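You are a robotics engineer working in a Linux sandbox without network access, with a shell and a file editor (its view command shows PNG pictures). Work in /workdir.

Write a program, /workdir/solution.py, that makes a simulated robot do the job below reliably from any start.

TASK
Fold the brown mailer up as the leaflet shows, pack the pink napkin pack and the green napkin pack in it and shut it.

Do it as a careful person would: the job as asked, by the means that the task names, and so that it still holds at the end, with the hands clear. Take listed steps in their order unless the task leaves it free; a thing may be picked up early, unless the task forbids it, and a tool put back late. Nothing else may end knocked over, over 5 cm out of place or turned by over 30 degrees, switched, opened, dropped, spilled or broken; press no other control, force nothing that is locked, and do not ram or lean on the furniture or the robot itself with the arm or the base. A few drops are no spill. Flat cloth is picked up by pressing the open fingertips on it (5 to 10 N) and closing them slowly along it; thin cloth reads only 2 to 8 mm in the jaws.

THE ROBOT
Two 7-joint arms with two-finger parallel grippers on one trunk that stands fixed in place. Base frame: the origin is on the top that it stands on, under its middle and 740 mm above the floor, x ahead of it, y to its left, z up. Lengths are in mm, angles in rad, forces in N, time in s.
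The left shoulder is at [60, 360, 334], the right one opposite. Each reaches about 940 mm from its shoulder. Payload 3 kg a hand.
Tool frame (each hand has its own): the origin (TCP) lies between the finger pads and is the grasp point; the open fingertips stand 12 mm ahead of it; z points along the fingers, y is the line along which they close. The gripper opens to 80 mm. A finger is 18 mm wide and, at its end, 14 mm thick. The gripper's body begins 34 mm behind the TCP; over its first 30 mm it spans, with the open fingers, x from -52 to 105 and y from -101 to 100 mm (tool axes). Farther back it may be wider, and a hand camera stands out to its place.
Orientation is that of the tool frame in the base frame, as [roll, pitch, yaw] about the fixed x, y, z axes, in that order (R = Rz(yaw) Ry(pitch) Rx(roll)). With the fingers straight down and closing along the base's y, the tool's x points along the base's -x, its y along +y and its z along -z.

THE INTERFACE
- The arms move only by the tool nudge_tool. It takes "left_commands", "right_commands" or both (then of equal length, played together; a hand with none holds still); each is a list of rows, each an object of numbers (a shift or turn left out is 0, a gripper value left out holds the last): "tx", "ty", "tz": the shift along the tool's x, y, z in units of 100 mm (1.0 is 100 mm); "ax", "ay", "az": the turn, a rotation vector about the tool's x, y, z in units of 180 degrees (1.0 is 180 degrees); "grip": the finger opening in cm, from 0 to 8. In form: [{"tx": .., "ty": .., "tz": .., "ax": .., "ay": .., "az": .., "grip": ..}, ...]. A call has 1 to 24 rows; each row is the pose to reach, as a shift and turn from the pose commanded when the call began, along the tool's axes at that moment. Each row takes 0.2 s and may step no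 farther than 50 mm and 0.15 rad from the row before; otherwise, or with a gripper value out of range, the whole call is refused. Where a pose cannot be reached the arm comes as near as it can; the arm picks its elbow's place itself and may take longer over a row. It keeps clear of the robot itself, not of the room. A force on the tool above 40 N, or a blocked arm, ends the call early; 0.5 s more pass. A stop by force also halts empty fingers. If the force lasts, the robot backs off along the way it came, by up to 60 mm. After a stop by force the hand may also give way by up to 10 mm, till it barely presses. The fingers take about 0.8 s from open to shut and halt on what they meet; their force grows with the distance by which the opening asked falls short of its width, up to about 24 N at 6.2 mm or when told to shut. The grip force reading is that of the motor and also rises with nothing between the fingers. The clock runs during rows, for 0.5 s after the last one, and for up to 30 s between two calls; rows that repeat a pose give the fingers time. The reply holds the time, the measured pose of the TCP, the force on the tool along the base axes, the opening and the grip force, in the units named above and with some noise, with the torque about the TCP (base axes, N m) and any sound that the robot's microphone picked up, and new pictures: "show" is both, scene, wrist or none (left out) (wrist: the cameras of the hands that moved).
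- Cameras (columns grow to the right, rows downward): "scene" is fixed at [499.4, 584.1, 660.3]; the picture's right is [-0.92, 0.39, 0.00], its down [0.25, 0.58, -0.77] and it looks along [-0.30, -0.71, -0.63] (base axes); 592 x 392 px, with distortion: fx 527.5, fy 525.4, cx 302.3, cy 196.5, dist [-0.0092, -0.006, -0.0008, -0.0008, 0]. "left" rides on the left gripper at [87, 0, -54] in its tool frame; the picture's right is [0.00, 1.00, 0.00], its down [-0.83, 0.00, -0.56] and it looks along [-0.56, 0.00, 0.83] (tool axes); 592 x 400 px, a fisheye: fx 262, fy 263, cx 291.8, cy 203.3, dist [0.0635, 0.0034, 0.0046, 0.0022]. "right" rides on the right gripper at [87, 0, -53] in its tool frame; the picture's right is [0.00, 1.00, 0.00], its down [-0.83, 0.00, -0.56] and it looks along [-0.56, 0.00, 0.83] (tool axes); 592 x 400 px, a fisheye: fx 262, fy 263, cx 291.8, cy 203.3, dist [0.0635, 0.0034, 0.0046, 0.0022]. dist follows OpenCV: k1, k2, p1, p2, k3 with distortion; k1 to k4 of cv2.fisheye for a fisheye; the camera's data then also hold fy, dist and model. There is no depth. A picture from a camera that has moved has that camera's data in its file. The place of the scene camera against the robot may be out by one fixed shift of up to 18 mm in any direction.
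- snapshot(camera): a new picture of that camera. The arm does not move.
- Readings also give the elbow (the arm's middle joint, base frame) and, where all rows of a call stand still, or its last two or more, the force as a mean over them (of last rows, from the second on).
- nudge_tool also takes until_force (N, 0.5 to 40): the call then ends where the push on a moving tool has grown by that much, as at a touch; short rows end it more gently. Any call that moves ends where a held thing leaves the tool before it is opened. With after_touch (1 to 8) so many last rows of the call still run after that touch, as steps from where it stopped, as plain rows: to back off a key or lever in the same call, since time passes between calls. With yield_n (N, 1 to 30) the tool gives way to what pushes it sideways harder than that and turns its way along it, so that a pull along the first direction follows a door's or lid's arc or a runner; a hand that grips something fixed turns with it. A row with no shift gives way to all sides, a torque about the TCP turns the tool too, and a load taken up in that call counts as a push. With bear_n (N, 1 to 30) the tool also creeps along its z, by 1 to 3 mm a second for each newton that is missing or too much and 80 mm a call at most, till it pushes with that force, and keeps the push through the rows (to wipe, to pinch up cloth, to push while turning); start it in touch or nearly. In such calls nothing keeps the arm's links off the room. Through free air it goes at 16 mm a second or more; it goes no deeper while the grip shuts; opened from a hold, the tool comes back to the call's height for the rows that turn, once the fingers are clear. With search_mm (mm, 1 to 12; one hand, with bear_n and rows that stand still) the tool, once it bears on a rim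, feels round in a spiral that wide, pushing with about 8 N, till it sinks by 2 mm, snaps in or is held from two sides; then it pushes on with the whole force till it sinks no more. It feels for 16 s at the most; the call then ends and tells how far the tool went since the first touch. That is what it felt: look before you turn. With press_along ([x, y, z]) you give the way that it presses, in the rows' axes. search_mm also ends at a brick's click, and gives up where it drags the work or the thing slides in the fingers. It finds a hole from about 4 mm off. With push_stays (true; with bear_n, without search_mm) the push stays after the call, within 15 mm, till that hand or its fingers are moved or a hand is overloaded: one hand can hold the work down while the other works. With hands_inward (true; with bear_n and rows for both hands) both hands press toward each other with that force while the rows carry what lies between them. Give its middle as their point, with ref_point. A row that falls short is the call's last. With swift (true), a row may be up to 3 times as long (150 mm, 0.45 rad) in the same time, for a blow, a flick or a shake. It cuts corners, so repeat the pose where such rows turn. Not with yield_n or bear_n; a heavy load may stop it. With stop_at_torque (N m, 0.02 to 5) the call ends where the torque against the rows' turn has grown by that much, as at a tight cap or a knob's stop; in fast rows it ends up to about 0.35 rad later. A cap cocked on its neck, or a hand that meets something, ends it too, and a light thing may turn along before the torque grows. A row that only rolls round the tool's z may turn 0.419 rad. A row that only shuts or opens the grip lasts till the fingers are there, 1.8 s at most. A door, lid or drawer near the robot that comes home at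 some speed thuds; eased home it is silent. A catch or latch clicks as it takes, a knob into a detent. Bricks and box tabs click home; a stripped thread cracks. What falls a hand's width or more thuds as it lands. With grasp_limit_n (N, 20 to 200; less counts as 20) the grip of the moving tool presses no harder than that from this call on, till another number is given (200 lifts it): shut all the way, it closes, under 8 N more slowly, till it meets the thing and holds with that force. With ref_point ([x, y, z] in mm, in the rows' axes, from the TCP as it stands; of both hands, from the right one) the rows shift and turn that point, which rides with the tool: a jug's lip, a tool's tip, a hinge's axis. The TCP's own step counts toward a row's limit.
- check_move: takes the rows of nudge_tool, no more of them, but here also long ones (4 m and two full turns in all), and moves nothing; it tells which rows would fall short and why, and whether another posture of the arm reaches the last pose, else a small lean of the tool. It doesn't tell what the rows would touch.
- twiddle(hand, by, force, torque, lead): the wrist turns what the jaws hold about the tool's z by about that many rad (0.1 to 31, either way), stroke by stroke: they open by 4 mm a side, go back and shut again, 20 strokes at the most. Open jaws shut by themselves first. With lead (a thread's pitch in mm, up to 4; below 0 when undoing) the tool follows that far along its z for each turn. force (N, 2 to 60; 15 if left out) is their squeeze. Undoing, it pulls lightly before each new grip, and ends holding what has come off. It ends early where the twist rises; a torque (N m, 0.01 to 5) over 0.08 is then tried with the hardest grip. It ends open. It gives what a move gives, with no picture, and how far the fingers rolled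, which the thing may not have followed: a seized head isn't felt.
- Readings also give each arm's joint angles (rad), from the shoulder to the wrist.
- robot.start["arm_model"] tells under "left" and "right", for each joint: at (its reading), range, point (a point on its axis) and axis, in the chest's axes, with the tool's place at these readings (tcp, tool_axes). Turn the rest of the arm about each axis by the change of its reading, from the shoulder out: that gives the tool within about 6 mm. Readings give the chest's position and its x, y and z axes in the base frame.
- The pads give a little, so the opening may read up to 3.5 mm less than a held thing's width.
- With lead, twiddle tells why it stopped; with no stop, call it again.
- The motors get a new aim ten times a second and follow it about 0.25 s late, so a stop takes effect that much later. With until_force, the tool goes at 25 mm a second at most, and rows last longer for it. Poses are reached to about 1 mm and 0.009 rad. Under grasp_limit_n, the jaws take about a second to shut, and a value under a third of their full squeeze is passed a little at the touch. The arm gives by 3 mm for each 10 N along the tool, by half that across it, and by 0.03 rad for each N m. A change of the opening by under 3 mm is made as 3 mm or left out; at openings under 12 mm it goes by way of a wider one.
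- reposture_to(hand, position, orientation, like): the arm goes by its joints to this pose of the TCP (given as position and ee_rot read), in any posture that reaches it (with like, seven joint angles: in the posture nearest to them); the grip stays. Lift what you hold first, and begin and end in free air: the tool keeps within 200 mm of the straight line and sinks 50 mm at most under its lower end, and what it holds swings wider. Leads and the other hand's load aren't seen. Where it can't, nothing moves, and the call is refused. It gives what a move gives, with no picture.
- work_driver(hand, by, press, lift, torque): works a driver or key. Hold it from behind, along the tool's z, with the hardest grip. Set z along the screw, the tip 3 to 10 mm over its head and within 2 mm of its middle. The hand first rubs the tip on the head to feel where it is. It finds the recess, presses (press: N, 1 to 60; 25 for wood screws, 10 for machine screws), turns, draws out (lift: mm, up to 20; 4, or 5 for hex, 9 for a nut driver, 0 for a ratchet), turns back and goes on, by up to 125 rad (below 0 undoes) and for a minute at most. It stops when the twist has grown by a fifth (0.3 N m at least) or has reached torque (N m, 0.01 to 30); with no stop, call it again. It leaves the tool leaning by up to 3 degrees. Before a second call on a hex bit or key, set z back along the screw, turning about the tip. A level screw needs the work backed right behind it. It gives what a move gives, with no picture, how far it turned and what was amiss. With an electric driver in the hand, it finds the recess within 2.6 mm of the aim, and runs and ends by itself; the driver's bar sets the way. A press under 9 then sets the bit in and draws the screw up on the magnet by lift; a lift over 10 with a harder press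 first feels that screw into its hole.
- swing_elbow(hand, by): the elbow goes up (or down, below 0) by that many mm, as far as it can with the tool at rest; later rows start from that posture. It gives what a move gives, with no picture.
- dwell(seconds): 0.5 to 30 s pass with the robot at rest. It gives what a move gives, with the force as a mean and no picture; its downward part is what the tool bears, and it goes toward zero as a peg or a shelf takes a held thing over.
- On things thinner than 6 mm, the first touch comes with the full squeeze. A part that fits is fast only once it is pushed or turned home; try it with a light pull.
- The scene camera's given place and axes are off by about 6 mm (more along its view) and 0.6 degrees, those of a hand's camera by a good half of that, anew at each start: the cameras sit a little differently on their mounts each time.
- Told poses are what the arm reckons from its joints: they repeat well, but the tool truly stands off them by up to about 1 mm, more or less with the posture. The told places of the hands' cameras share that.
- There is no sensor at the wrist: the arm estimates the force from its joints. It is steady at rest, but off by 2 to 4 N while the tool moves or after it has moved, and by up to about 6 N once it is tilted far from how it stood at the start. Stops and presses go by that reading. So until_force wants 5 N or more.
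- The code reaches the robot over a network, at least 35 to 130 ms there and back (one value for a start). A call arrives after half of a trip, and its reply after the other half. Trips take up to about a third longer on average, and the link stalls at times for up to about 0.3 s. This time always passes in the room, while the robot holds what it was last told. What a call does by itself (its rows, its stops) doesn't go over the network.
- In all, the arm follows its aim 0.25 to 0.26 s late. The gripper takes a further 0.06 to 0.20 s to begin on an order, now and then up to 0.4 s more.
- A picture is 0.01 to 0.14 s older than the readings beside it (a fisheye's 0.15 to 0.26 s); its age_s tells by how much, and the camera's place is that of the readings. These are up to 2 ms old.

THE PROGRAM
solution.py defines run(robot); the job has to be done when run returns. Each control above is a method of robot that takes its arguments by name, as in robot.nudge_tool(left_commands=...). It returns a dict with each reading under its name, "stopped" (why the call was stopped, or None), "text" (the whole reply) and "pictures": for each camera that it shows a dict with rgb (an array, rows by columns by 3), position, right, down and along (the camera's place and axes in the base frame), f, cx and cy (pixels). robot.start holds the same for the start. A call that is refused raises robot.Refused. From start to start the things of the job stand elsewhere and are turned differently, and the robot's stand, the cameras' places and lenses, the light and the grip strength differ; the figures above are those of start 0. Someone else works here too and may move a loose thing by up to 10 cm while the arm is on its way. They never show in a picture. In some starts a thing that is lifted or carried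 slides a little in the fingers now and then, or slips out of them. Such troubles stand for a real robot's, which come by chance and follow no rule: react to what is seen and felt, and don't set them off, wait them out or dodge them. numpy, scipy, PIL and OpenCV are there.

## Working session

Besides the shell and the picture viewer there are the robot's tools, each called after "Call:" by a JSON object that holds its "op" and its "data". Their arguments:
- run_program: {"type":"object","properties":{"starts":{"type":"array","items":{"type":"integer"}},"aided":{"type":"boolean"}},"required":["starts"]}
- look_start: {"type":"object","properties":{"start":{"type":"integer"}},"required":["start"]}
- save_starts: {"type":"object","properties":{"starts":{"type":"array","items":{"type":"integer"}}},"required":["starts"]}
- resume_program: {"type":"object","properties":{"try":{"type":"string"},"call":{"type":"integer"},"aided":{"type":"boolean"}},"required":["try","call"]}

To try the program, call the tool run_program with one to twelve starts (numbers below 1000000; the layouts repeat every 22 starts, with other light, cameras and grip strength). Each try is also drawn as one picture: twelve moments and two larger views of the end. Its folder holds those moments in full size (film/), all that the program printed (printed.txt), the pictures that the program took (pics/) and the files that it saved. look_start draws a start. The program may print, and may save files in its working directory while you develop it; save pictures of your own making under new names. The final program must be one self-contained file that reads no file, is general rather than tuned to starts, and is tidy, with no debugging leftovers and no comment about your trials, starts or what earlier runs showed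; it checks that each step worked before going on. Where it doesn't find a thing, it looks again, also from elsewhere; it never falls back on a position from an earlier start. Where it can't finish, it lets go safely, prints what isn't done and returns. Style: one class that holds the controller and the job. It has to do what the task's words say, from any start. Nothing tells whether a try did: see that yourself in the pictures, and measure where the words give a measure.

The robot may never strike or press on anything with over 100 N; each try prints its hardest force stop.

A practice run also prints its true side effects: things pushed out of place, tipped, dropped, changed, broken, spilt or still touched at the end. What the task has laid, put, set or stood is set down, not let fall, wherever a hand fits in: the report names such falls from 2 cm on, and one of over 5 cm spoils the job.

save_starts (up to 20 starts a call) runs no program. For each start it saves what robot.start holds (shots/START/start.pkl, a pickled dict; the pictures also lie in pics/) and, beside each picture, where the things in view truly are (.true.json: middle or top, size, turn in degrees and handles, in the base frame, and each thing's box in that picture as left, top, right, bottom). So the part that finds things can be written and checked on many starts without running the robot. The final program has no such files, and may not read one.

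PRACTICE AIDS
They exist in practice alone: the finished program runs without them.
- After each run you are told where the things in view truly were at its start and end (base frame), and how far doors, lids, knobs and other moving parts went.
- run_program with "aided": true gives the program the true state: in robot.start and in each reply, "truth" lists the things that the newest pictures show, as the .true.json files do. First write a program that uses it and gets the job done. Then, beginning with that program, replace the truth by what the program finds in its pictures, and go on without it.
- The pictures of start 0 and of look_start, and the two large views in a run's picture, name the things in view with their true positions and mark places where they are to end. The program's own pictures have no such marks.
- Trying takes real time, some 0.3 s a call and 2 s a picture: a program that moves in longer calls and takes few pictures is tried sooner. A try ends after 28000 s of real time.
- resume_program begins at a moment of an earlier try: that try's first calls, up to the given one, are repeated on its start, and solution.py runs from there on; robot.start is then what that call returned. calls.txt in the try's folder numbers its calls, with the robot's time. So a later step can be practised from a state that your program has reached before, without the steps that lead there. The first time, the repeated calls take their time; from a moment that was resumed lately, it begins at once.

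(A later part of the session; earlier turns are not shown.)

```bash
cd /workdir/dev; cat parts/2_arm.py
```

```text
    # ---------------------------------------------------------------- the arms' model

    @staticmethod
    def link_frames(joints):
        """The frames of the right arm's links and tool for postures (..., 7)."""
        angle = joints * JOINT_SIGN + JOINT_ZERO
        frames = np.empty(joints.shape[:-1] + (9, 4, 4))
        frames[..., 0, :, :] = pose(SHOULDER)
        for index, link in enumerate(LINKS):
            parent = frames[..., index, :, :]
            frame = (parent.reshape(-1, 4) @ link).reshape(parent.shape)
            cos, sin = np.cos(angle[..., index, None]), np.sin(angle[..., index, None])
            frames[..., index + 1, :, 0] = frame[..., 0] * cos + frame[..., 1] * sin
            frames[..., index + 1, :, 1] = frame[..., 1] * cos - frame[..., 0] * sin
            frames[..., index + 1, :, 2:] = frame[..., 2:]
        frames[..., 8, :, :] = frames[..., 7, :, :] @ FLANGE
        return frames

    @staticmethod
    def as_right(hand, frame):
        return FLIP_Y @ frame @ FLIP_Y if hand == "left" else frame

    def tool_pose(self, hand, joints):
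        return self.as_right(hand, self.link_frames(joints)[..., 8, :, :])

    def follow(self, hand, joints, goal, rounds=3, free=np.ones(7)):
        """The postures that the arm takes on its way to goal, and by how much they miss it."""
        goal = self.as_right(hand, goal)
        for done in range(rounds + 1):
            frames = self.link_frames(joints)
            tcp = frames[..., 8, :, :]
            shift = goal[..., :3, 3] - tcp[..., :3, 3]
            if done == rounds:
                askew = np.abs(tcp[..., :3, :3] - goal[..., :3, :3]).max((-1, -2))
                return joints, np.linalg.norm(shift, axis=-1) + 100 * askew
            turn = np.cross(tcp[..., :3, :3], goal[..., :3, :3], axis=-2).sum(-1) / 2
            axes = frames[..., 1:8, :3, 2] * (JOINT_SIGN * free)[:, None]
            arms = tcp[..., None, :3, 3] - frames[..., 1:8, :3, 3]
            effect = np.concatenate([np.cross(axes, arms) / 1000, axes], -1)
            wanted = np.concatenate([shift / 1000, turn], -1)[..., None]
            step = (effect @ np.linalg.solve(effect.swapaxes(-1, -2) @ effect + 3e-5 * np.eye(6), wanted))[..., 0]
            joints = joints + step / np.maximum(1, 2 * np.abs(step).max(-1, keepdims=True))

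    def posture(self, hand, goal, swivel):
        """Elbow-up postures for goal, with the upper arm rolled by swivel."""
        own = self.as_right(hand, goal)
        wrist = own[..., :3, 3] - 207 * own[..., :3, 2] - SHOULDER
        reach = np.hypot(wrist[..., 0], wrist[..., 1])
        joints = np.zeros(np.broadcast(reach, swivel).shape + (7,))
        joints[..., 1] = np.clip((reach - 480) / 350, -0.7, 1.2)
        joints[..., 0] = np.arctan2(wrist[..., 1], wrist[..., 0]) - 0.9 * np.asarray(swivel)
        joints[..., 2] = swivel
        joints[..., 3] = np.clip(3.7 - reach / 340, 0.8, 2.8)
        joints[..., 5] = np.pi - joints[..., 1] - joints[..., 3]
        axes = self.link_frames(joints)[..., 8, :3, :3].swapaxes(-1, -2) @ own[..., :3, :3]
        joints[..., 6] = np.arctan2(axes[..., 1, 0] - axes[..., 0, 1], axes[..., 0, 0] + axes[..., 1, 1])
        return self.unwound(self.follow(hand, joints, goal, 9, np.arange(7) != 2)[0])

    @staticmethod
    def unwound(joints):
        middle = (LOWEST[6] + HIGHEST[6]) / 2
        joints[..., 6] = middle + np.radians(wrap(np.degrees(joints[..., 6] - middle)))
        return joints

    def joints(self, hand):
        return np.array(self.reading[f"{hand}_joint angles"], float)

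    def balls(self, hand, joints):
        frames = self.link_frames(joints)[..., BALL_LINK, :3, :]
        return np.einsum("...kij,kj->...ki", frames, BALL_CENTRE) * (1, SIDES[hand], 1)

    @staticmethod
    def ball_gaps(first, second, first_radius=BALL_RADIUS, second_radius=BALL_RADIUS):
        squares = ((first ** 2).sum(-1)[..., None] + (second ** 2).sum(-1)[..., None, :]
                   - 2 * first @ second.swapaxes(-1, -2))
        return np.sqrt(np.maximum(squares, 0)) - first_radius[:, None] - second_radius

    @staticmethod
    def box_gap(points, radius, boxes):
        """The least distance of balls (..., n, 3) from the boxes; below 0 inside."""
        least = np.full(points.shape[:-2], 999.0)
        for frame, low, high in boxes:
            local = (points - frame[..., None, :3, 3]) @ frame[..., :3, :3]
            out = np.maximum(np.subtract(low, local), local - high)
            gap = np.linalg.norm(np.maximum(out, 0), axis=-1) + np.minimum(out.max(-1), 0) - radius
            least = np.minimum(least, gap.min(-1, initial=999))
        return least

    def table_gap(self, balls, which):
        balls = balls[..., which, :]
        return (np.hypot(np.minimum(self.on_table(balls), 0), np.maximum(balls[..., 2], 0)) - BALL_RADIUS[which]).min(-1)

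    def clutter_gap(self, points, radius):
        """The least distance of balls (..., n, 3) from what else stands on the table."""
        cell = np.clip((points[..., :2] - MAP[0, 0, :2]) / CELL, 0, np.subtract(MAP.shape[:2], 1)).astype(int)
        beside, above = self.clutter[cell[..., 0], cell[..., 1]], points[..., 2] - TALLEST
        inside = np.minimum(np.maximum(beside, above), 0)
        return (np.hypot(np.maximum(beside, 0), np.maximum(above, 0)) + inside - radius).min(-1)

    def clearance(self, joints, balls):
        """How far postures keep from their joints' ends, themselves, the table and the furniture."""
        arm = OUTER & ~HAND
        own = self.ball_gaps(balls[..., WRIST, :], balls[..., ROOT, :], BALL_RADIUS[WRIST], BALL_RADIUS[ROOT])
        return np.min([400 * np.minimum(joints - LOWEST, HIGHEST - joints).min(-1), own.min((-1, -2)),
                       self.table_gap(balls, arm), 2 * self.table_gap(balls, PALM),
                       self.box_gap(balls[..., OUTER, :], BALL_RADIUS[OUTER], POST) - 4,
                       self.clutter_gap(balls[..., OUTER, :], BALL_RADIUS[OUTER])], 0)

    def apart(self, first, second):
        """The distance between the arms; a stroke itself keeps the two hands apart."""
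        margin = 8 * (HAND | ROOT)
        return (self.ball_gaps(first, second) + 76 * np.outer(HAND, HAND) - margin - margin[:, None]).min((-1, -2))

    # ---------------------------------------------------------------- the mailer's model

    @staticmethod
    def panel_frames(angles):
        """For each panel, what takes it from the flat blank to its place in the mailer's frame."""
        frames = {None: EYE}
        for name, (parent, point, axis, _) in PANELS.items():
            fold = about((*point, CARD / 2), np.array([*axis, 0]) * angles[name]) if parent else EYE
            frames[name] = frames[parent] @ fold
        return frames

    def outlines(self, angles, step=30):
        """Points round each panel, in the mailer's frame."""
        frames, points = self.panel_frames(angles), {}
        for name, (*_, outline) in PANELS.items():
            corners = np.array([(x, y, CARD / 2) for x, y in outline])
            points[name] = carry(frames[name], np.vstack([
                np.linspace(start, end, int(np.linalg.norm(end - start) / step) + 1, endpoint=False)
                for start, end in zip(corners, np.roll(corners, -1, 0))]))
        return points

    def card_boxes(self, frame):
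        """Boxes round the panels that stand up."""
        return [(frame, points.min(0), points.max(0))
                for points in self.outlines(self.angles).values() if points[:, 2].max() > 20]

    def pack_boxes(self, but=None):
        return [(lying(place), PACK * (-0.5, -0.5, -9), PACK * (0.5, 0.5, 1))
                for colour, place in self.packs.items() if colour != but]

    def on_table(self, points):
        """How far points (..., 2 or 3) lie inside the table's edges."""
        return (self.table[:, 2] - points[..., :2] @ self.table[:, :2].T).min(-1)

    def room(self, places):
        """How much room the mailer has at these places, and how safely it lies on the table."""
        frames = lying(places)
        points = np.vstack(list(self.outlines(self.angles).values()))
        weight = carry(frames, points.mean(0)[None])[..., 0, :]
        standing = carry(frames, points[points[:, 2] > 8])
        return np.min([self.on_table(weight) - 10, self.on_table(frames[..., :3, 3]) - 10,
                       self.clutter_gap(carry(frames, points), 0),
                       self.box_gap(carry(frames, points), 0, self.pack_boxes()),
                       self.box_gap(standing, 0, POST), self.box_gap(standing, 10, ARM_FEET)], 0)

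    # ---------------------------------------------------------------- planning

    @staticmethod
    def landmarks(stroke):
        """Enough poses along a stroke to plan it by."""
        kept = [stroke[0][0][0]]
        for leg in stroke:
            for index, (aim, _) in enumerate(leg, 1):
                corner = len(leg) < 3 or index == len(leg)
                if np.max(np.divide(distance(kept[-1], aim), (10, 3) if corner else (40, 12))) > 1:
                    kept += between(kept[-1], aim, 75, 25)
        return np.array(kept)

    def sweep(self, hand, paths, frames, joints=None):
        """Clearance, first posture and balls for tool paths (n, k, 4, 4), for each swivel."""
        if joints is None:
            joints = self.posture(hand, paths[:, None, 0], SWIVELS)
        first, swept, least = joints, [], 999
        boxes = self.card_boxes(EYE)
        for index in range(paths.shape[1]):
            joints, miss = self.follow(hand, joints, paths[:, None, index])
            balls = self.balls(hand, joints)
            card = [(frames[:, None, min(index, frames.shape[1] - 1)], low, high) for _, low, high in boxes]
            least = np.minimum(least, np.min([
                self.clearance(joints, balls), np.where(miss > 3, -miss, 999),
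                self.box_gap(balls[..., SWINGING, :], BALL_RADIUS[SWINGING], card) + 8], 0))
            swept.append(balls)
        return least, first, np.stack(swept, 2)

    def solo_sweep(self, hand, paths, frames, joints=None):
        """A sweep while the other arm rests."""
        least, first, swept = self.sweep(hand, paths, frames, joints)
        return np.minimum(least, self.apart(swept, self.balls(OTHER[hand], self.home_posture())).min(-1)), first, swept

    def options(self, hand, frames, ways):
        """Sweeps of all ways to make a stroke, as (clearance, way, first posture, balls)."""
        found = []
        for way in ways:
            least, first, swept = self.sweep(hand, frames[:, None] @ self.landmarks(way), frames[:, None])
            least = np.minimum(least, 1.5 * AMPLE) - 2 * np.abs(SWIVELS)
            found += [(least[:, index], way, first[:, index], swept[:, index]) for index in range(len(SWIVELS))]
        return found

    def plan(self, frames, task, other=None):
        """The clearance that a task leaves at each frame, and the best choices at the first one.

        Without a hold, the other arm rests, or stands in the posture other.
        """
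        hand, strokes, holds = task[:3]
        work = [self.options(hand, frames, ways) for ways in strokes]
        resting = self.balls(OTHER[hand], self.home_posture() if other is None else other)
        holders = self.options(OTHER[hand], frames, holds) or [
            (np.full(len(frames), 999.0), None, [None], np.tile(resting, (len(frames), 1, 1, 1)))]
        best, chosen = np.full(len(frames), -999.0), None
        for least, hold, hold_posture, hold_balls in holders:
            least, choice = np.minimum(least, self.jut(frames, task)), [(hold, hold_posture[0])]
            for options in work:
                top, pick = np.full(len(frames), -999.0), None
                for own, way, posture, balls in options:
                    value = np.minimum(own, least)
                    live = value > np.maximum(top, best)
                    if live.any():
                        gap = self.apart(balls[live], hold_balls[live, -1:]).min(1)
                        value[live] = np.minimum(value[live], gap)
                        if live[0] and value[0] > top[0]:
                            pick = (way, posture[0])
                        top[live] = np.maximum(top[live], value[live])
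                least = np.minimum(least, top)
                choice.append(pick)
            if least[0] > best[0]:
                chosen = choice
            best = np.maximum(best, least)
        return best, chosen

    @staticmethod
    def tasks(sides, strokes, holds, points):
        """A task that is written for the mailer's right side, on these sides and for either hand."""
        return [Task(hand, [[mirrored(way, SIDES[side]) for way in ways] for ways in strokes],
                     [mirrored(hold, SIDES[side]) for hold in holds], np.multiply(points, (SIDES[side], 1, 1)), side)
                for side in sides for hand in HANDS]

    @staticmethod
    def sketch(task):
        """A task cut down to one pose for each way, which is quick to plan."""
        return task._replace(strokes=[[[way[len(way) // 2][-1:]] for way in ways] for ways in task.strokes],
                             holds=[[hold[-1][-1:]] for hold in task.holds])

    def jut(self, frames, task):
        """By how much a task's points lie farther inside the table's edge than they must, or outside."""
        points = np.reshape(task.points, (-1, 3))
        spare = np.sign(points[:, 2]) * (self.on_table(carry(frames, points * (1, 1, 0))) - points[:, 2])
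        return spare.min(1, initial=2 * AMPLE)

    def grasp_plan(self, hand, colour, grasps, twist=3):
        """The ease, stroke and first posture of the best way to take up a pack, with the forearm twisted so far."""
        frame, mailer = lying(self.packs[colour]), lying(self.place)
        boxes = self.card_boxes(mailer)
        best, home = (-999, None, None), self.home_posture()
        for (lean, offset, skew), end in itertools.product(grasps, (1, -1)):
            oddness = abs(lean) / 3 + abs(skew) / 4
            if 1.5 * AMPLE - oddness < best[0] + 4:
                continue
            stroke = self.pick_stroke(end, lean, offset, skew)
            path = frame @ self.landmarks(stroke)
            seeds = np.tile(self.posture(hand, path[0], 0), (75, 1))
            swing, seeds[:, 2], seeds[:, 4] = grid((-1.1, 0, 1.1), (-1.1, -0.5, 0, 0.5, 1.1), (-2.2, -1, 0, 1, 2.2)).T
            seeds[:, 0] += swing
            seeds[:, 3] = np.minimum(seeds[:, 3], 2.8)
            seeds = self.unwound(self.follow(hand, seeds, path[0], 20)[0])
            least, _, swept = self.solo_sweep(hand, path[None], mailer[None, None], seeds[None])
            least = np.minimum(least[0], self.box_gap(swept[0][..., HAND, :], BALL_RADIUS[HAND], boxes).min(-1) + 10)
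            least[(seeds[:, 0] > 2.2) | (np.abs(seeds[:, 4]) > twist)] = -999
            score = np.minimum(least, 1.5 * AMPLE) - np.abs(seeds[:, [2, 4]]) @ (2, 3) - oddness
            index = score.argmax()
            if least[index] > -4 and score[index] > best[0] and self.open_way(hand, seeds[index], home, self.place):
                best = (score[index], stroke, seeds[index])
        return best

    def home_posture(self):
        return self.posture("right", HOME, 0)
```

```bash
cd /workdir/dev; cat parts/3_move.py
```

```text
    # ---------------------------------------------------------------- moving

    def call(self, control, **arguments):
        try:
            reply = getattr(self.robot, control)(**arguments)
        except self.robot.Refused as refusal:
            raise Setback(f"{control} was refused: {refusal}") from refusal
        self.reading.update(reply)
        self.clicks += str(reply.get("heard")).count("click")
        return reply

    def measured(self, hand):
        turn = Rotation.from_euler("xyz", self.reading[f"{hand}_ee_rot"]).as_rotvec(degrees=True)
        return pose(self.reading[f"{hand}_position"], turn)

    def opening(self, hand):
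        return self.reading[f"{hand}_gripper_width"]

    def wait(self, seconds):
        self.call("dwell", seconds=seconds)

    def move(self, hand, leg, step=40, turn=8, frame=None, laden=False, **options):
        """Take the tool along a leg (of the mailer's frame, unless told), by such steps a row.

        Unless the hand is laden, card may come and go between its fingers.
        """
        frame = lying(self.place) if frame is None else frame
        rows = [(self.aim[hand], None)]
        for aim, gap in leg:
            rows += [(part, gap) for part in between(rows[-1][0], frame @ aim, step, turn)]
        rows = rows[1:]
        while rows:
            batch = rows[:24]
            reply = self.call("nudge_tool", **{f"{hand}_commands": [self.row(hand, *row) for row in batch]}, **options)
            stop = reply["stopped"]
            if stop:
                self.aim = {each: self.measured(each) for each in HANDS}
                if laden or "left the tool" not in stop:
                    raise Setback(f"the {hand} hand was {stop}")
                rows = rows[np.argmin([sum(distance(self.aim[hand], aim)) for aim, _ in batch]):]
                continue
            self.aim[hand], rows = batch[-1][0], rows[24:]
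            give = 5 + 0.4 * np.linalg.norm(reply[f"{hand}_contact_force"])
            if distance(self.aim[hand], self.measured(hand))[0] > give:
                self.aim[hand] = self.measured(hand)
                raise Setback(f"the {hand} hand fell short of its aim")

    def row(self, hand, aim, gap):
        change = np.linalg.inv(self.aim[hand]) @ aim
        turn = Rotation.from_matrix(change[:3, :3]).as_rotvec() / np.pi
        row = dict(zip(("tx", "ty", "tz", "ax", "ay", "az"), map(float, [*change[:3, 3] / 100, *turn])))
        return row if gap is None else {**row, "grip": float(gap) / 10}

    def grip(self, hand, gap):
        self.move(hand, [(self.aim[hand], gap)], frame=EYE)

    def rise(self, hand, height):
        self.move(hand, shifted([(self.aim[hand], None)], z=height), step=25, frame=EYE)

    def waypoints(self, hand, start, goal):
        """Postures that a way may pass: some near its ends, and some high over the table."""
        ends = self.tool_pose(hand, np.array([start, goal]))
        lifts = np.array([pose(lift) for lift in ((0, 0, 80), (0, 0, 170), (80, 0, 170), (-60, 0, 170), (0, 80, 170),
                                                  (0, -80, 170), (120, 0, 20), (200, 0, 90), (140, 0, 250))])
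        lifted = [self.follow(hand, np.tile(joints, (len(lifts), 1)), lifts @ end, 6)[0]
                  for joints, end in zip((start, goal), ends)]
        aloft = np.array([tipped((x, -SIDES[hand] * y, 360), 0, (-1, 0)) for x, y in grid((330, 480), (0, 250, 500))])
        high = np.vstack([self.posture(hand, aloft, swivel) for swivel in {0, round(goal[2]), round(start[2])}]
                         + [self.home_posture()])
        rolled = [np.append(joints[:6], roll) for joints in high for roll in (start[6], goal[6])]
        return np.vstack([*lifted, rolled])

    def route(self, hand, start, goal, other, place, demands):
        """Postures that lead from start to goal, clear of the other arm and of the mailer at place; or None."""
        boxes = self.pack_boxes(self.carried) + ([] if place is None else self.card_boxes(lying(place)))
        other = self.balls(OTHER[hand], other)
        costs = np.array([cost for *_, cost in demands] + [np.inf])

        def gaps(joints):
            balls = self.balls(hand, joints)
            return np.stack([self.clearance(joints, balls), self.ball_gaps(balls, other).min((-1, -2)),
                             self.box_gap(balls[:, OUTER], BALL_RADIUS[OUTER] + 45 * bool(self.carried), boxes),
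                             self.table_gap(balls, HAND) - 10], -1), balls[:, HAND].mean(1)

        def grade(joints):
            """How many of the demands postures fail; near the way's tight ends, less is asked of them."""
            found, points = gaps(joints)
            away = np.linalg.norm(points[:, None] - end_points, axis=-1)
            expected = (end_gaps + 0.12 * away[..., None]).min(1)
            return sum((found < np.minimum(expected - give, wanted)).any(1) for wanted, give, _ in demands)

        end_gaps, end_points = gaps(np.array([start, goal]))
        nodes = np.vstack([start, goal, self.waypoints(hand, start, goal)])
        for _ in range(4):
            grades = grade(nodes)
            grades = np.maximum(grades, grades[:, None])
            length, checked = np.abs(nodes[:, None] - nodes).max(-1) + 0.8, set()
            while len(checked) < 400:
                total, before = dijkstra(length + costs[grades], indices=0, return_predecessors=True)
                if np.isinf(total[1]):
                    break
                way = [1]
                while way[0]:
                    way.insert(0, before[way[0]])
                pair = next((pair for pair in list(zip(way, way[1:]))[::-1] if pair not in checked), None)
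                if not pair:
                    return nodes[way]
                checked.add(pair)
                grades[pair] = grade(np.linspace(*nodes[list(pair)], int(length[pair] * 24) - 16)).max()
            more = np.repeat([start, goal], 60, 0) + self.chance.normal(0, 0.3, (120, 7))
            nodes = np.vstack([nodes, more[grade(more) < 2]])
        return None

    def open_way(self, hand, goal, other, place):
        """Whether an arm gets from its rest to a posture with room to spare."""
        return self.route(hand, self.home_posture(), goal, other, place, DEMANDS[:2]) is not None

    def hop(self, hand, joints, like):
        """Have an arm go by its joints to the tool pose of a posture; tells whether it agreed to."""
        aim = self.tool_pose(hand, joints)
        try:
            reply = self.call("reposture_to", hand=hand, position=aim[:3, 3].tolist(), like=like.tolist(),
                              orientation=Rotation.from_matrix(aim[:3, :3]).as_euler("xyz").tolist())
        except Setback:
            return False
        if reply["stopped"]:
            self.aim = {each: self.measured(each) for each in HANDS}
            raise Setback(f"the {hand} arm was stopped: {reply['stopped']}")
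        self.aim[hand] = aim
        return True

    def take_posture(self, hand, joints):
        """Go to a posture in one hop, else in short ones, else by rows."""
        if not self.hop(hand, joints, joints):
            start = self.joints(hand)
            for part in np.linspace(start, joints, int(np.abs(joints - start).max() / 0.7) + 2)[1:]:
                if not self.hop(hand, part, part):
                    self.move(hand, [(self.tool_pose(hand, part), None)], frame=EYE)

    def travel(self, hand, goal, demands=DEMANDS[:3]):
        """Go through free air to a posture, by hops so short that the tool's way is nearly straight."""
        if np.abs(goal - self.joints(hand)).max() < 0.03:
            return
        nodes = self.route(hand, self.joints(hand), goal, self.joints(OTHER[hand]), self.place, demands)
        if nodes is None:
            raise Setback(f"the {hand} arm finds no free way")
        for start, end in zip(nodes, nodes[1:]):
            way = self.tool_pose(hand, np.linspace(start, end, 7))[:, :3, 3]
            bow = np.linalg.norm(way - np.linspace(way[0], way[-1], 7), axis=1).max()
            for joints in np.linspace(start, end, int(np.sqrt(bow / 35)) + 2)[1:]:
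                self.take_posture(hand, joints)
        error = self.joints(hand) - goal
        if np.abs(error).max() > 0.06:
            self.hop(hand, goal, goal - error)

    def resting(self, hand):
        return np.abs(self.joints(hand) - self.home_posture()).max() < 0.25

    def rest(self, *hands, demands=DEMANDS[:3]):
        for hand in hands:
            if not self.resting(hand):
                self.travel(hand, self.home_posture(), demands)
```

```bash
cd /workdir/dev; cat parts/4_see.py
```

```text
    # ---------------------------------------------------------------- seeing

    def shoot(self, hand):
        self.wait(0.5)
        return self.develop(hand, self.call("snapshot", camera=hand)["pictures"][hand])

    def develop(self, hand, picture):
        """A picture with its camera's pose and with the kind of each pixel, told by its colour."""
        frame = np.eye(4)
        frame[:3] = np.column_stack([picture[key] for key in ("right", "down", "along", "position")])
        rgb = picture["rgb"].astype(np.float32)
        shot = {**picture, "hand": hand, "frame": frame, "rgb": rgb}
        smooth = cv2.GaussianBlur(rgb, (0, 0), 0.8) + 2
        tint = np.log(smooth[..., [0, 2]] / smooth[..., [1]])
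        if hand not in self.table_tints:
            near = self.sample(tint, self.project(shot, grid(range(0, 280, 10), range(-700, 701, 10), [0])))
            blueness = near[:, 1] - near[:, 0]
            self.table_tints[hand] = np.median(near[blueness > np.percentile(blueness, 90) - 0.1], 0)
        tint -= self.table_tints[hand]
        shot["kind"] = np.argmin([np.linalg.norm(tint - own, axis=-1) for own in TINTS], 0).astype(np.uint8) + 1
        own = self.silhouette(shot, self.project(shot, self.hand_rings(hand))) & np.isin(shot["kind"], ROOM)
        shot["kind"][(smooth.max(-1) < 30) | (own > 0)] = UNSEEN
        return shot

    def hand_rings(self, hand):
        """What a hand hides from its own camera."""
        pad = self.opening(hand) / 2
        half = [(0, -120), (150, -120), (150, -25), (pad + 40, -25), (pad + 18, 15), (pad - 2, 15), (pad - 2, -25), (0, -25)]
        rings = np.array([self.rings(np.multiply(half, (sign, 1)), 1) for sign in (1, -1)])
        return carry(self.measured(hand), np.roll(rings + (0, 0, 11), 1, -1))

    def project(self, shot, points, mount=None):
        """The pixels at which a hand's fisheye camera shows points (..., 3)."""
        frame = shot["frame"] @ (self.mounts[shot["hand"]] if mount is None else mount)
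        local = (points - frame[:3, 3]) @ frame[:3, :3]
        off = np.hypot(local[..., 0], local[..., 1]) + 1e-9
        angle = np.arctan2(off, local[..., 2])
        scale = angle * np.polyval([*shot["dist"][3::-1], 1], angle ** 2) / off
        return local[..., :2] * scale[..., None] * (shot["f"], shot["fy"]) + (shot["cx"], shot["cy"])

    @staticmethod
    def sample(image, pixels):
        """An image's values at pixels (..., 2): blended if they are floats, and 0 outside of it."""
        order = int(image.dtype.kind == "f")
        layers = [map_coordinates(layer, np.moveaxis(pixels[..., ::-1], -1, 0), order=order)
                  for layer in np.moveaxis(np.atleast_3d(image), -1, 0)]
        return np.stack(layers, -1) if image.ndim == 3 else layers[0]

    @staticmethod
    def rings(outline, thickness):
        """Points round the lower and the upper face of a flat thing."""
        corners = np.array([*outline, outline[0]], float)
        way = np.append(0, np.linalg.norm(np.diff(corners, axis=0), axis=1).cumsum())
        steps = np.sort(np.append(way[:-1], np.linspace(0, way[-1], 65 - len(way))[:-1] + 1))
        ring = [np.interp(steps, way, values) for values in corners.T]
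        return np.array([np.column_stack([*ring, np.full(len(steps), z)]) for z in (0, thickness)])

    def mailer_rings(self, place, angles):
        frames = self.panel_frames(angles)
        return carry(lying(place) @ np.array([[frames[name]] for name in PANELS]), self.blank_rings)

    @staticmethod
    def silhouette(shot, rings):
        """The pixels that flat things (n, 2 faces, k, 2) cover."""
        mask = np.zeros(shot["kind"].shape, np.uint8)
        for faces in np.round(np.clip(rings, -2000, 2000) * 16).astype(np.int32):
            for face in (*faces, np.vstack([faces[0, :1], faces[1]])):
                cv2.fillPoly(mask, [face], 1, shift=4)
        return mask

    def edge_matches(self, shot, rings, kinds, reach):
        """Which points of the rings lie on the silhouette's edge, where it is seen, and its normals."""
        inner, outer = kinds
        along = np.roll(rings, -1, -2) - np.roll(rings, 1, -2)
        normals = unit(along[..., ::-1] * (1, -1) + 1e-9)
        normals *= np.sign((normals * (rings - rings.mean(-2, keepdims=True))).sum((-1, -2), keepdims=True))
        points, normals = rings.reshape(-1, 2), normals.reshape(-1, 2)
        mask = self.silhouette(shot, rings)
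        index = np.flatnonzero(self.sample(mask, points + 1.3 * normals) + self.sample(mask, points + 4 * normals) == 0)
        steps = np.arange(-reach - 2, reach + 2.1, 0.5)
        kind = self.sample(shot["kind"], points[index, None] + steps[:, None] * normals[index, None])
        edges = np.isin(kind[:, :-8], inner) & np.isin(kind[:, 8:], outer)
        nearest = np.where(edges, np.abs(steps[4:-4]), 99).argmin(1)
        edges &= np.abs(np.arange(edges.shape[1]) - nearest[:, None]) < 8
        seen = edges.sum(1) > 1
        index, edges = index[seen], edges[seen]
        points, normals = points[index], normals[index]
        points = points + normals * (edges @ steps[4:-4] / edges.sum(1))[:, None]
        colours = self.sample(shot["rgb"], points[:, None] + np.linspace(-2, 2, 9)[:, None] * normals[:, None])
        change = colours[:, :1] - colours[:, -1:]
        change -= change.mean(-1, keepdims=True)
        share = ((colours - colours[:, -1:]) * change).sum(-1) / ((change ** 2).sum(-1) + 1e-6)
        return index, points + normals * (np.clip(share, 0, 1).sum(1, keepdims=True) / 2 - 2.25), normals

    def fit(self, shots, kinds, drawn, guess, spread, reaches=(12, 6, 3)):
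        """The values, near guess, for which the silhouette drawn(values, shot) meets the edges seen."""
        def misfit(values):
            errors = [((drawn(values, shot).reshape(-1, 2)[index] - points) * normals).sum(-1) + FRINGE
                      for shot, (index, points, normals) in zip(shots, matches)]
            return np.concatenate([*errors, 2 * (values - guess) / spread])

        values = guess = np.array(guess, float)
        for reach in reaches:
            matches = [self.edge_matches(shot, drawn(values, shot), kinds, reach) for shot in shots]
            values = least_squares(misfit, values, loss="cauchy", f_scale=reach / 4, x_scale=spread, max_nfev=6).x
        self.debug = (matches, misfit(values), values)
        return values

    def mismatch(self, shot, rings, kinds):
        """The share of a silhouette in which the picture belies it."""
        mask = self.silhouette(shot, self.project(shot, rings))
        inner, outer = (np.isin(shot["kind"], kind) for kind in kinds)
        disc = np.ones((5, 5), np.uint8)
        blobs = cv2.connectedComponents(cv2.erode(inner.astype(np.uint8), disc))[1]
        joined = np.isin(blobs, blobs[mask > 0]) & (blobs > 0)
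        inner &= (cv2.dilate(joined.astype(np.uint8), disc) | mask) > 0
        wrong = (outer & (cv2.erode(mask, disc) > 0)) | (inner & (cv2.dilate(mask, disc) == 0))
        return (wrong.sum() + 1) / (inner[mask > 0].sum() + 1)

    def search_mailer(self, shots, middle, angles):
        """The place near middle at which the mailer's silhouette covers the card seen best."""
        def best_of(places):
            at = carry(lying(places), points)
            return places[np.argmax(sum(self.sample(image, self.project(shot, at)).sum(1)
                                        for image, shot in zip(worth, shots)))]

        points = np.vstack(list(self.outlines(angles, 70).values()))
        worth = [cv2.blur(cv2.dilate((shot["kind"] == BROWN) - np.isin(shot["kind"], ROOM).astype(np.float32),
                                     np.ones((7, 7))), (9, 9)) for shot in shots]
        wide, narrow = range(-260, 261, 20), range(-15, 16, 5)
        places = [best_of(best_of(grid(wide, wide, [yaw]) + (*middle, 0)) + grid(narrow, narrow, (-4, 0, 4)))
                  for yaw in range(-180, 180, 12)]
        return min(places, key=lambda place: sum(
            self.mismatch(shot, self.mailer_rings(place, angles), (BROWN, ROOM)) for shot in shots))

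    def calibrate(self, shots):
        """Find the flat blank, and how the cameras sit on the hands."""
        def mount(values, hand):
            own = values[3:].reshape(2, 6)[HANDS.index(hand)]
            return pose(own[:3], own[3:])

        flat = self.mailer_rings((0, 0, 0), self.angles)
        values = self.fit(
            shots, (BROWN, ROOM), lambda values, shot: self.project(
                shot, carry(lying(values[:3]), flat), mount(values, shot["hand"])),
            [*self.place] + [0] * 12, [50, 50, 20] + [4, 4, 4, 0.4, 0.4, 0.4] * 2, (12, 6, 3, 3))
        self.place, self.mounts = values[:3], {hand: mount(values, hand) for hand in HANDS}

    def map_table(self, shots):
        """Find the table's edges, and what else stands on it."""
        def seen_as(*kinds):
            return np.isin(views, kinds).any(0)

        def opened(mask, size):
            return cv2.morphologyEx(mask.astype(np.uint8), cv2.MORPH_OPEN, np.ones((size // CELL | 1,) * 2, np.uint8))

        views = np.array([self.sample(shot["kind"], self.project(shot, MAP)) for shot in shots])
        count, blobs, stats, _ = cv2.connectedComponentsWithStats(opened(seen_as(TABLE) & ~seen_as(FLOOR), 14))
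        top = np.isin(blobs, [blob for blob in range(1, count) if stats[blob, cv2.CC_STAT_AREA] * CELL ** 2 > 12000])
        if not top.any():
            raise Setback("the table is not to be seen")
        corners = cv2.boxPoints(cv2.minAreaRect(MAP[top][:, :2].astype(np.float32))).astype(float)
        normals = unit(corners + np.roll(corners, 1, 0) - 2 * corners.mean(0))
        self.table = np.column_stack([normals, (normals * corners).sum(1)])
        flat = carry(np.linalg.inv(lying(self.place)), MAP)[..., :2]
        blank = np.zeros((600, 600), np.uint8)
        for *_, outline in PANELS.values():
            cv2.fillPoly(blank, [np.int32(outline) + 300], 1)
        known = seen_as(TABLE, PINK, GREEN) | (self.sample(blank, flat + 300) > 0)
        known |= (self.box_gap(MAP[:, :, None], 0, POST + ARM_FEET) < 15) | (self.on_table(MAP) < 0)
        unknown = opened(~known, 70)
        self.clutter = CELL * (cv2.distanceTransform(1 - unknown, cv2.DIST_L2, 5).clip(0, 999)
                               - cv2.distanceTransform(unknown, cv2.DIST_L2, 5))

    def bench(self):
        """The free spot near the table's edge that the arms reach best; the mailer is folded round it."""
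        cells, clutter = MAP[::5, ::5, :2], self.clutter[::5, ::5]
        cost = (np.linalg.norm((cells - (300, 0)) * (2, 1), axis=-1)
                + 4 * np.abs(self.on_table(cells) - 100) + 4 * np.maximum(150 - clutter, 0))
        return cells.reshape(-1, 2)[cost.argmin()]

    def match_mailer(self, shots):
        """Fit the mailer's place and folds to pictures; gives how badly they match."""
        def badness(place, angles):
            return np.mean([self.mismatch(shot, self.mailer_rings(place, angles), (BROWN, ROOM)) for shot in shots])

        def doubt(badness, _, angles):
            return badness + sum(abs(angles[name] - self.angles[name]) for name in PANELS) / 3e4

        def refined(place, angles):
            names = [name for name in PANELS if abs(angles[name]) > 3 or name in moved]
            values = self.fit(shots, (BROWN, ROOM), lambda values, shot: self.project(shot, self.mailer_rings(
                values[:3], {**angles, **dict(zip(names, values[3:]))})),
                [*place] + [angles[name] for name in names], [30, 30, 10] + [8 if name in moved else 2 for name in names])
            place, angles = values[:3], {**angles, **dict(zip(names, values[3:]))}
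            return badness(place, angles), place, angles

        def refolded(place, angles, names=None):
            for name in names or moved * 2:
                angles = min(({**angles, name: angle} for angle in (angles[name], *range(0, 100, 12))),
                             key=lambda trial: doubt(badness(place, trial), place, trial))
            return refined(place, angles)

        moved = [name for name in PANELS if abs(self.angles[name] - self.seen_angles[name]) > 0.01]
        found = [refined(self.place, self.angles)]
        if found[0][0] > GOOD_MATCH:
            found.append(refolded(*found[0][1:]))
        for angles in [self.angles] + [self.seen_angles] * bool(moved):
            if min(entry[0] for entry in found) > GOOD_MATCH:
                found.append(refined(self.search_mailer(shots, self.place[:2], angles), angles))
                found.append(refolded(*found[-1][1:]))
        best = min(found, key=lambda entry: doubt(*entry))
        if best[0] > GOOD_MATCH:
            loose = [name for name in list(PANELS)[1:] if name.split()[0] not in self.locked or "wing" in name]
            other = refolded(*best[1:], loose)
            return other if doubt(*other) < doubt(*best) - 0.3 * best[0] else best
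        return best

    def pack_rings(self, frame):
        return carry(frame, self.rings(grid((-1, 1), (-1, 1))[[0, 1, 3, 2]] * PACK[:2] / 2, PACK[2]))[None]

    def match_pack(self, shots, colour):
        """The place of a pack that lies flat in the pictures, or None."""
        kind = PINK + COLOURS.index(colour)
        cells = MAP[::2, ::2] + (0, 0, 12)
        found = []
        for shot in shots:
            mask = (self.sample(shot["kind"], self.project(shot, cells)) == kind) & (self.on_table(cells) > -30)
            mask = cv2.morphologyEx(mask.astype(np.uint8), cv2.MORPH_CLOSE, np.ones((5, 5), np.uint8))
            for contour in cv2.findContours(mask, cv2.RETR_EXTERNAL, cv2.CHAIN_APPROX_SIMPLE)[0]:
                middle, size, yaw = cv2.minAreaRect(cells[contour[:, 0, 1], contour[:, 0, 0], :2].astype(np.float32))
                odd = np.abs(np.sort(size)[::-1] - PACK[:2]).sum()
                if odd < 45:
                    found.append((odd, [*middle, yaw + 90 * (size[0] < size[1])], shot))
        if not found:
            return None
        _, place, shot = min(found, key=lambda entry: entry[0])
        return self.fit([shot], ((kind, WHITE), (*ROOM, BROWN)), lambda values, shot: self.project(
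            shot, self.pack_rings(lying(values))), place, (10, 10, 10), (8, 4, 3))

    def match_load(self, hand, held):
        """How the pack sits in the hand; held is how it was taken."""
        def slid(values):
            return pose((values[0], 0, 0), (0, values[1], 0)) @ held

        shot = self.shoot(hand)
        kinds = (PINK + COLOURS.index(self.carried), WHITE), (*ROOM, BROWN)
        tcp = self.measured(hand)
        guess = min(grid(range(-18, 19, 6), range(-12, 37, 8)), key=lambda values: np.abs(values).sum() / 2e3
                    + self.mismatch(shot, self.pack_rings(tcp @ slid(values)), (kinds[0][0], kinds[1])))
        return slid(self.fit([shot], kinds, lambda values, shot: self.project(
            shot, self.pack_rings(tcp @ slid(values))), guess, (5, 5)))

    # ---------------------------------------------------------------- looking

    def view(self, target, bearings, tilt, away, frame=EYE, hands=HANDS):
        """A picture of a point, from the first of these bearings that an arm reaches with ease."""
        ways = [self.view_stroke(target, bearing, tilt, away) for bearing in bearings]
        return self.shoot(self.alone(ways, frame, hands)[0])

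    def tour(self, *stops):
        """Pictures of the whole table from both hands; each stop is written for the right hand."""
        return [self.view((x, y * sign), [bearing * sign + turn for turn in (0, -20, 20)], tilt, away, hands=[hand])
                for hand, sign in SIDES.items() for (x, y), bearing, tilt, away in stops]

    def survey(self):
        for hand in HANDS:
            self.rise(hand, max(0, TALLEST + 72 - self.aim[hand][2, 3]))
        self.rest(*HANDS)
        for _ in range(3):
            shots = self.tour(*OVERVIEWS, ((190, 0), -50, 30, 520), ((190, 0), 50, 30, 520))
            close = shots[1:4] + shots[5:]
            self.place = self.search_mailer(close[1::2], (150, 0), self.angles)
            self.calibrate(close)
            rings = self.mailer_rings(self.place, self.angles)
            if max(self.mismatch(shot, rings, (BROWN, ROOM)) for shot in close) < FAIR_MATCH:
                break
        else:
            raise Setback("the flat mailer is not to be seen")
        self.map_table(shots)
        for colour in COLOURS:
            self.packs[colour] = self.match_pack(shots, colour)
            if self.packs[colour] is None:
                del self.packs[colour]
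                self.find_pack(colour)

    def find_mailer(self):
        """Look where the mailer lies now, and how far its creases have folded."""
        frame, shots = lying(self.place), []
        target, tilt = ((0, 30), 30) if self.angles["back wall"] > 10 else ((0, 60), 20)
        for turn in (0, -50, 50, 180):
            with suppress(Setback):
                shots.append(self.view(target, np.add((-90, -70, -110, -50, -130, -20, -160), turn), tilt, 470, frame))
                if self.angles["tuck"] > 10:
                    shots.append(self.view((0, 10), (-10, -170, 20, 160, -35, -145), 45, 480, frame))
                badness, place, angles = self.match_mailer(shots)
                if badness < (FAIR_MATCH if turn else GOOD_MATCH):
                    self.place, self.angles, self.seen_angles = place, angles, dict(angles)
                    return
            shots = shots[-2:]
        raise Setback("the mailer does not look as it should")

    def find_pack(self, colour, near=None):
        """Look for a pack near a point first, then all over the table, and note where it lies."""
        looks = [lambda: self.tour(*OVERVIEWS), lambda: self.tour(((190, -300), 20, 25, 500), ((190, 0), 0, 25, 500))]
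        if near is not None:
            looks.insert(0, lambda: [self.view(near, range(-180, 180, 45), 15, 400)])
        for look in looks:
            try:
                place = self.match_pack(look(), colour)
            except Setback:
                continue
            if place is not None:
                return self.note_pack(colour, place)
        raise Setback(f"the {colour} pack is not to be seen")

    def note_pack(self, colour, place):
        own = carry(np.linalg.inv(lying(self.place)), np.array([(*place[:2], 0)]))[0, :2]
        self.packs.pop(colour, None)
        if len(self.locked) == 2 and (np.abs(own) < (75, 45)).all():
            self.packed[colour] = own
        else:
            self.packs[colour] = place

    def glance(self, hand):
        """Make sure that the mailer still lies where it was seen."""
        shot = self.shoot(hand)
        rings = self.mailer_rings((0, 0, 0), self.angles)
        place = self.fit([shot], (BROWN, ROOM), lambda values, shot: self.project(shot, carry(lying(values), rings)),
                         self.place, (8, 8, 3), (24, 12, 6))
        before, after = (self.mismatch(shot, carry(lying(at), rings), (BROWN, ROOM)) for at in (self.place, place))
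        self.debug = (place, before, after)
        moved = before > 3 * FAIR_MATCH or (before > after + GOOD_MATCH and effort(place, self.place) > 8)
        if moved and not (self.doubted is not None and effort(self.doubted, self.place) < 5):
            self.doubted, self.station = self.place, None
            raise Setback("the mailer is not where it was")
```

```bash
cd /workdir/dev; cat parts/5_strokes.py
```

```text
    # ---------------------------------------------------------------- strokes

    @staticmethod
    def view_stroke(target, bearing, tilt, away):
        """Look at a point from so far away, from that bearing and so far off the vertical."""
        toward, (cos, sin) = cos_sin(bearing), cos_sin(tilt)
        aim = tipped((0, 0, 0), tilt - 26, toward)
        lens = np.array([*(target + away * sin * np.array(toward)), away * cos])
        return [[(pose(lens - carry(aim, LENS[None])[0]) @ aim, 80)]]

    @staticmethod
    def drag_stroke(start, way, twist, camera):
        """Draw the flat blank along by two fingertips that lean the way they go, and twist as they go."""
        def pressed(share):
            toward = lying((0, 0, twist * (share - 0.5)))[:2, :2] @ unit(way)
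            return tipped((*(start + share * way), 4), 20 * camera, camera * toward), 60 + abs(twist) / 3

        down, draw = [pressed(0)], [pressed(share) for share in np.linspace(0, 1, 5)]
        return [shifted(down, z=90), shifted(down, z=8), down, draw, shifted(draw, z=90)]

    @staticmethod
    def wall_stroke(hinge, out, length, angles, camera, skew=0):
        """Get a pad under a wall where it juts over the table's edge, and push the wall up.

        The hand leans away from the wall's hinge, or by skew to the side of that.
        """
        def behind(angle):
            lean = np.interp(angle, (30, 90), (45, 26))
            cos, sin = cos_sin(angle)
            down_cos, down_sin = cos_sin(max(angle, 90 - lean))
            depth = np.interp(angle, (0, 60), (14, 12 + length / 20))
            corner = hinge + np.multiply(out, length * cos - depth * down_cos + 1.5 * sin + abs(skew) / 8)
            return jaws((*corner, 1.5 + length * sin - depth * down_sin - 1.5 * cos), lean, toward, camera, 27), 54

        toward = lying((0, 0, skew))[:2, :2] @ out
        under, *push = [behind(angle) for angle in np.arange(angles[1], angles[0] - 1, -6)[::-1]]
        back = [behind(angle) for angle in np.linspace(angles[1], SET * angles[1] - 8, 6)[1:]]
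        aside = 40 * toward
        return [shifted([under], *aside, 90), shifted([under], *aside) + [under], push, back + shifted(back, *aside, 55)]

    @staticmethod
    def overfold_stroke(camera):
        """Push the lid over and press the back wall on, against its ears, so that it rests upright."""
        def behind(angle, radius, lean=26):
            cos, sin = cos_sin(angle)
            return jaws((0, 59 + radius * cos + 1.5 * sin, 1.5 + radius * sin - 1.5 * cos), lean, (0, 1), camera, -14), 0

        arc = [behind(angle, 205) for angle in range(56, 137, 10)] + [behind(134, 48, 18)]
        press = [behind(angle, 48, 18) for angle in range(137, 159, 3)]
        return [shifted(arc[:1], z=60), arc[:1], arc + press, press[::-3] + arc[::-1] + shifted(arc[:1], z=60)]

    @staticmethod
    def press_stroke(x, y, camera):
        """Press the blank on the table with the open fingertips."""
        down = [(tipped((x, y, -4), 0, camera), 80)]
        return [shifted(down, z=100), shifted(down, z=15), shifted(down, z=8), down]

    @staticmethod
    def wall_hold(x, lean, camera=-1):
        """Take the front wall from above."""
        hold = [(tipped((x, -59, 27 + lean / 3), -camera * lean, (camera, 0)), 0)]
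        down = shifted(hold, y=-21, z=42, gap=72) + shifted(hold, y=-21, gap=72)
        return [shifted(hold, y=-40, z=75, gap=72), down, shifted(hold, y=-8, gap=34) + shifted(hold, gap=18) + hold, shifted(hold, z=-4)]

    @staticmethod
    def front_ear_stroke():
        def behind(angle):
            cos, sin = cos_sin(angle)
            off = 1.5 + 14 * abs(sin) + 8.75 * abs(cos)
            return tipped((94.8 + 36 * cos + off * sin, -59 + 36 * sin - off * cos, 32), 0, (0, -1)), 0

        start, back = [behind(-22)], [behind(angle) for angle in (130, 110, 90, 62)]
        return [shifted(start, z=55), start, [behind(angle) for angle in range(0, 151, 15)], back + shifted(back, z=55)]

    @staticmethod
    def swing_stroke(hinge, reach, height, widest, leans, gap):
        """Fold a flap at the side of the lid or the back wall forward, turning the hand with it."""
        def behind(angle):
            radius = np.interp(angle, (60, 90), (reach, 39))
            cos, sin = cos_sin(angle)
            turned_cos, turned_sin = cos_sin(np.clip(angle, 0, 90))
            out, back = np.array([turned_cos, -turned_sin, 0]), np.array([turned_sin, turned_cos, 0])
            touch = np.array([hinge + radius * cos + 1.5 * sin, 62 - radius * sin + 1.5 * cos, height])
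            corner = 8 * np.clip((angle - 90) / 15, 0, 1)
            lean = np.interp(angle, (45, 90), leans)
            return tipped(touch + (14 + gap / 2) * back + corner * out, lean, out[:2]), gap

        start, back = shifted([behind(-25)], y=13), [behind(angle) for angle in (125, 105, 85, 62)]
        return [shifted(start, x=25, z=45), start, [behind(angle) for angle in np.linspace(-25, widest, 13)],
                back + shifted(back, x=20, y=-20, z=50)]

    @staticmethod
    def roll_stroke(lifted, bent, y=-2):
        """Raise a side flap that is lifted so far, fold it over the ears and pinch its tabs into their slots.

        A flap that is bent already is raised by one finger while the other one comes down on it.
        """
        def finger(x, z, lean, gap=0):
            """The outer corner of the leading finger."""
            return jaws((x, y, z), lean, (1, 0), 1, -14 - gap / 2), gap

        def flap(angle, lean):
            cos, sin = cos_sin(angle)
            radius = max(116 - angle / 5, 106)
            return finger(98.2 + radius * cos, 1.3 + radius * sin, lean)

        def over(angle, radius, lean, gap):
            cos, sin = cos_sin(angle)
            return finger(95 + radius * cos + 1.5 * sin, 63 + radius * sin - 1.5 * cos, lean, gap)

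        def pinch(gap, lean, z, ask=None):
            """The outer pad lies on the outer wall; below z = 18 the palm presses on the wall top."""
            point = (99.9 + 18 * max(0, -cos_sin(lean)[1]), y, z)
            return jaws(point, lean, (1, 0), 1, gap / 2), gap if ask is None else ask

        under = [flap(np.clip(lifted - 10, 8, 22), 30)]
        lift = [flap(angle, lean) for angle, lean in ((30, 30), (40, 30), (50, 28), (60, 24), (70, 18), (80, 12), (90, 6))]
        fold = [over(*step) for step in ((105, 42, 0, 0), (120, 42, 0, 0), (135, 42, 0, 0), (150, 48, 0, 20),
                                         (165, 48, 0, 45), (178, 48, 0, 70))]
        down = [(jaws((x, y, z), 0, (1, 0), 1), gap) for x, z, gap in ((92, 45, 70), (92, 32, 70), (94.7, 26, 50))]
        if bent:
            under, lift, fold, down = ([(jaws((x, y, z), lean, (1, 0), 1, gap / 2), gap) for x, z, lean, gap in leg] for leg in (
                [(185, 30, 38, 56)], [(140, 34, 38, 56), (112, 43, 38, 56)], [(100, 45, 38, 56), (100, 42, 20, 48)],
                [(100, 36, 0, 44), (100, 26, 0, 38)]))
        squeeze = [pinch(gap, lean, 24) for gap, lean in ((30, -8), (23, -8), (18, 0))]
        flatten = [pinch(18, 0, 11)] * 10 + [pinch(18, 0, 16.5)]
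        seat = [pinch(9.5, 0, 16.5, 7)] * 7 + [pinch(9.5, 0, 10, 7)] * 24
        lock = flatten + seat + [pinch(12, 0, 10)] * 6 + [pinch(16, 0, 10)] * 8
        loose = [pinch(16, 0, 22), (pinch(16, 0, 24)[0], 44)]
        return [shifted(under, x=25, z=60), shifted(under, x=25) + under, lift, fold, down, squeeze, lock, loose,
                shifted(loose, z=70)]

    @staticmethod
    def lid_point(lid, tuck=0, reach=0):
        """The middle of the card so far past the tuck's crease, as y and z."""
        (lid_cos, lid_sin), (cos, sin) = cos_sin(lid), cos_sin(lid + tuck)
        return np.array([59 - LID * lid_sin - reach * sin, 60.2 + LID * lid_cos + reach * cos])

    def kink_stroke(self, camera):
        """Take the tuck between the pads and bend it forward."""
        def held(lid, tuck, gap=0):
            return jaws((50, *self.lid_point(lid, tuck, 24)), lid + tuck, (0, -1), camera), gap

        lid = self.angles["lid"]
        start = [held(lid, -lid, 60)]
        kink = [held(-16 * share, 48 * share) for share in (0.25, 0.5, 0.75, 1)]
        back = [held(4, 26), held(1, 27, 50)]
        return [shifted(start, z=60), start, shifted(start, gap=20) + shifted(start, gap=0), kink,
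                back + shifted(back, y=-20, z=60)]

    def tuck_stroke(self, camera):
        """Fold the kinked tuck under the palm."""
        def palmed(lid, tuck, short=0):
            """The tuck's edge lies on the palm, well ahead of its middle."""
            ahead = np.interp(tuck, (30, 70), (14, 30))
            aim = jaws((0, *self.lid_point(lid, tuck, TUCK)), max(0, lid + tuck - 90), (0, -1), camera, ahead)
            return aim @ pose((0, 0, 46 - short)), 80

        lid, tuck = self.angles["lid"], self.angles["tuck"]
        start = [palmed(lid, tuck, 8)]
        fold = [palmed(np.interp(angle, (tuck, 55), (lid, 9)), angle) for angle in np.linspace(tuck, 116, 9)]
        back = [palmed(7, 88), palmed(4, 66)]
        return [shifted(start, z=60), start, fold, back + shifted(back, z=70)]

    def lid_stroke(self, camera):
        """Pinch tuck and lid together, carry them round till the tuck is in, and press the lid down."""
        def on_tuck(lid, tuck, reach, gap, lean=0):
            touch = self.lid_point(lid, tuck, reach) + 1.5 * np.array(cos_sin(lid + tuck))
            return jaws((0, *touch), lean, (0, -1), camera, gap / 2), gap

        def on_lid(lid, back, gap, lean=0):
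            touch = self.lid_point(lid) + back * np.array(cos_sin(lid - 90)) + 1.5 * np.array(cos_sin(lid))
            return jaws((0, *touch), lean, (0, -1), camera, -gap / 2), gap

        def pinched(lid, lean, tuck=128, reach=33):
            """The pose and the gap, and how far from the crease the rear fingertip lies on the lid."""
            (lid_cos, lid_sin), (cos, sin) = cos_sin(lid - lean), cos_sin(lid + tuck - lean)
            back = (-reach * cos - 1.5 * (sin - lid_sin)) / lid_cos
            aim, gap = on_lid(lid, back, reach * sin + back * lid_sin + 1.5 * (lid_cos - cos), lean)
            return (aim, gap - 2), back

        lid, tuck = self.angles["lid"], self.angles["tuck"]
        start = [on_tuck(lid, tuck, 30, 70)]
        mount = [on_tuck(2, 88, 33, 60), on_tuck(3, 105, 33, 44), on_tuck(5, 118, 33, 33), pinched(8, 0)[0]]
        ride = [pinched(lid, np.clip(lid - 30, 0, 34))[0] for lid in range(12, 73, 3)]
        back = pinched(72, 34)[1]
        loose = [on_lid(73, back, gap, lean) for gap, lean in zip(np.linspace(ride[-1][1] + 4, 70, 12), np.linspace(31, 0, 12))]
        shut = [on_lid(lid, back, 70) for lid in range(75, 93, 2)]
        return [shifted(start, z=50), start, mount, ride, loose, shut, shifted(shut, z=80)]

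    @staticmethod
    def pick_stroke(end, lean, offset, skew):
        """Take a pack by its long sides, so far off its middle; a skewed pack turns into line."""
        down = [(tipped((offset * end, 0, 4 + abs(lean) / 7), lean, np.multiply(end, cos_sin(skew))), 80)]
        return [shifted(down, z=90), shifted(down, z=24), down]

    @staticmethod
    def stow_stroke(x, rear=74.5, low=4, height=21):
        """Bring a pack that reaches so far behind and below the fingertips in along the back wall."""
        down = [(tipped((x, 57.5 - rear, height), 0, (0, -1)), PINCH)]
        over = shifted(down, z=67 + low - height)
        snug = shifted(down, y=8)
        loose = shifted(snug, y=-1, gap=60)
        return [shifted(over, y=-40, z=45), shifted(over, y=-20) + over, down, snug, loose,
                shifted(loose, z=50) + shifted(loose, y=-40, z=95)]
```

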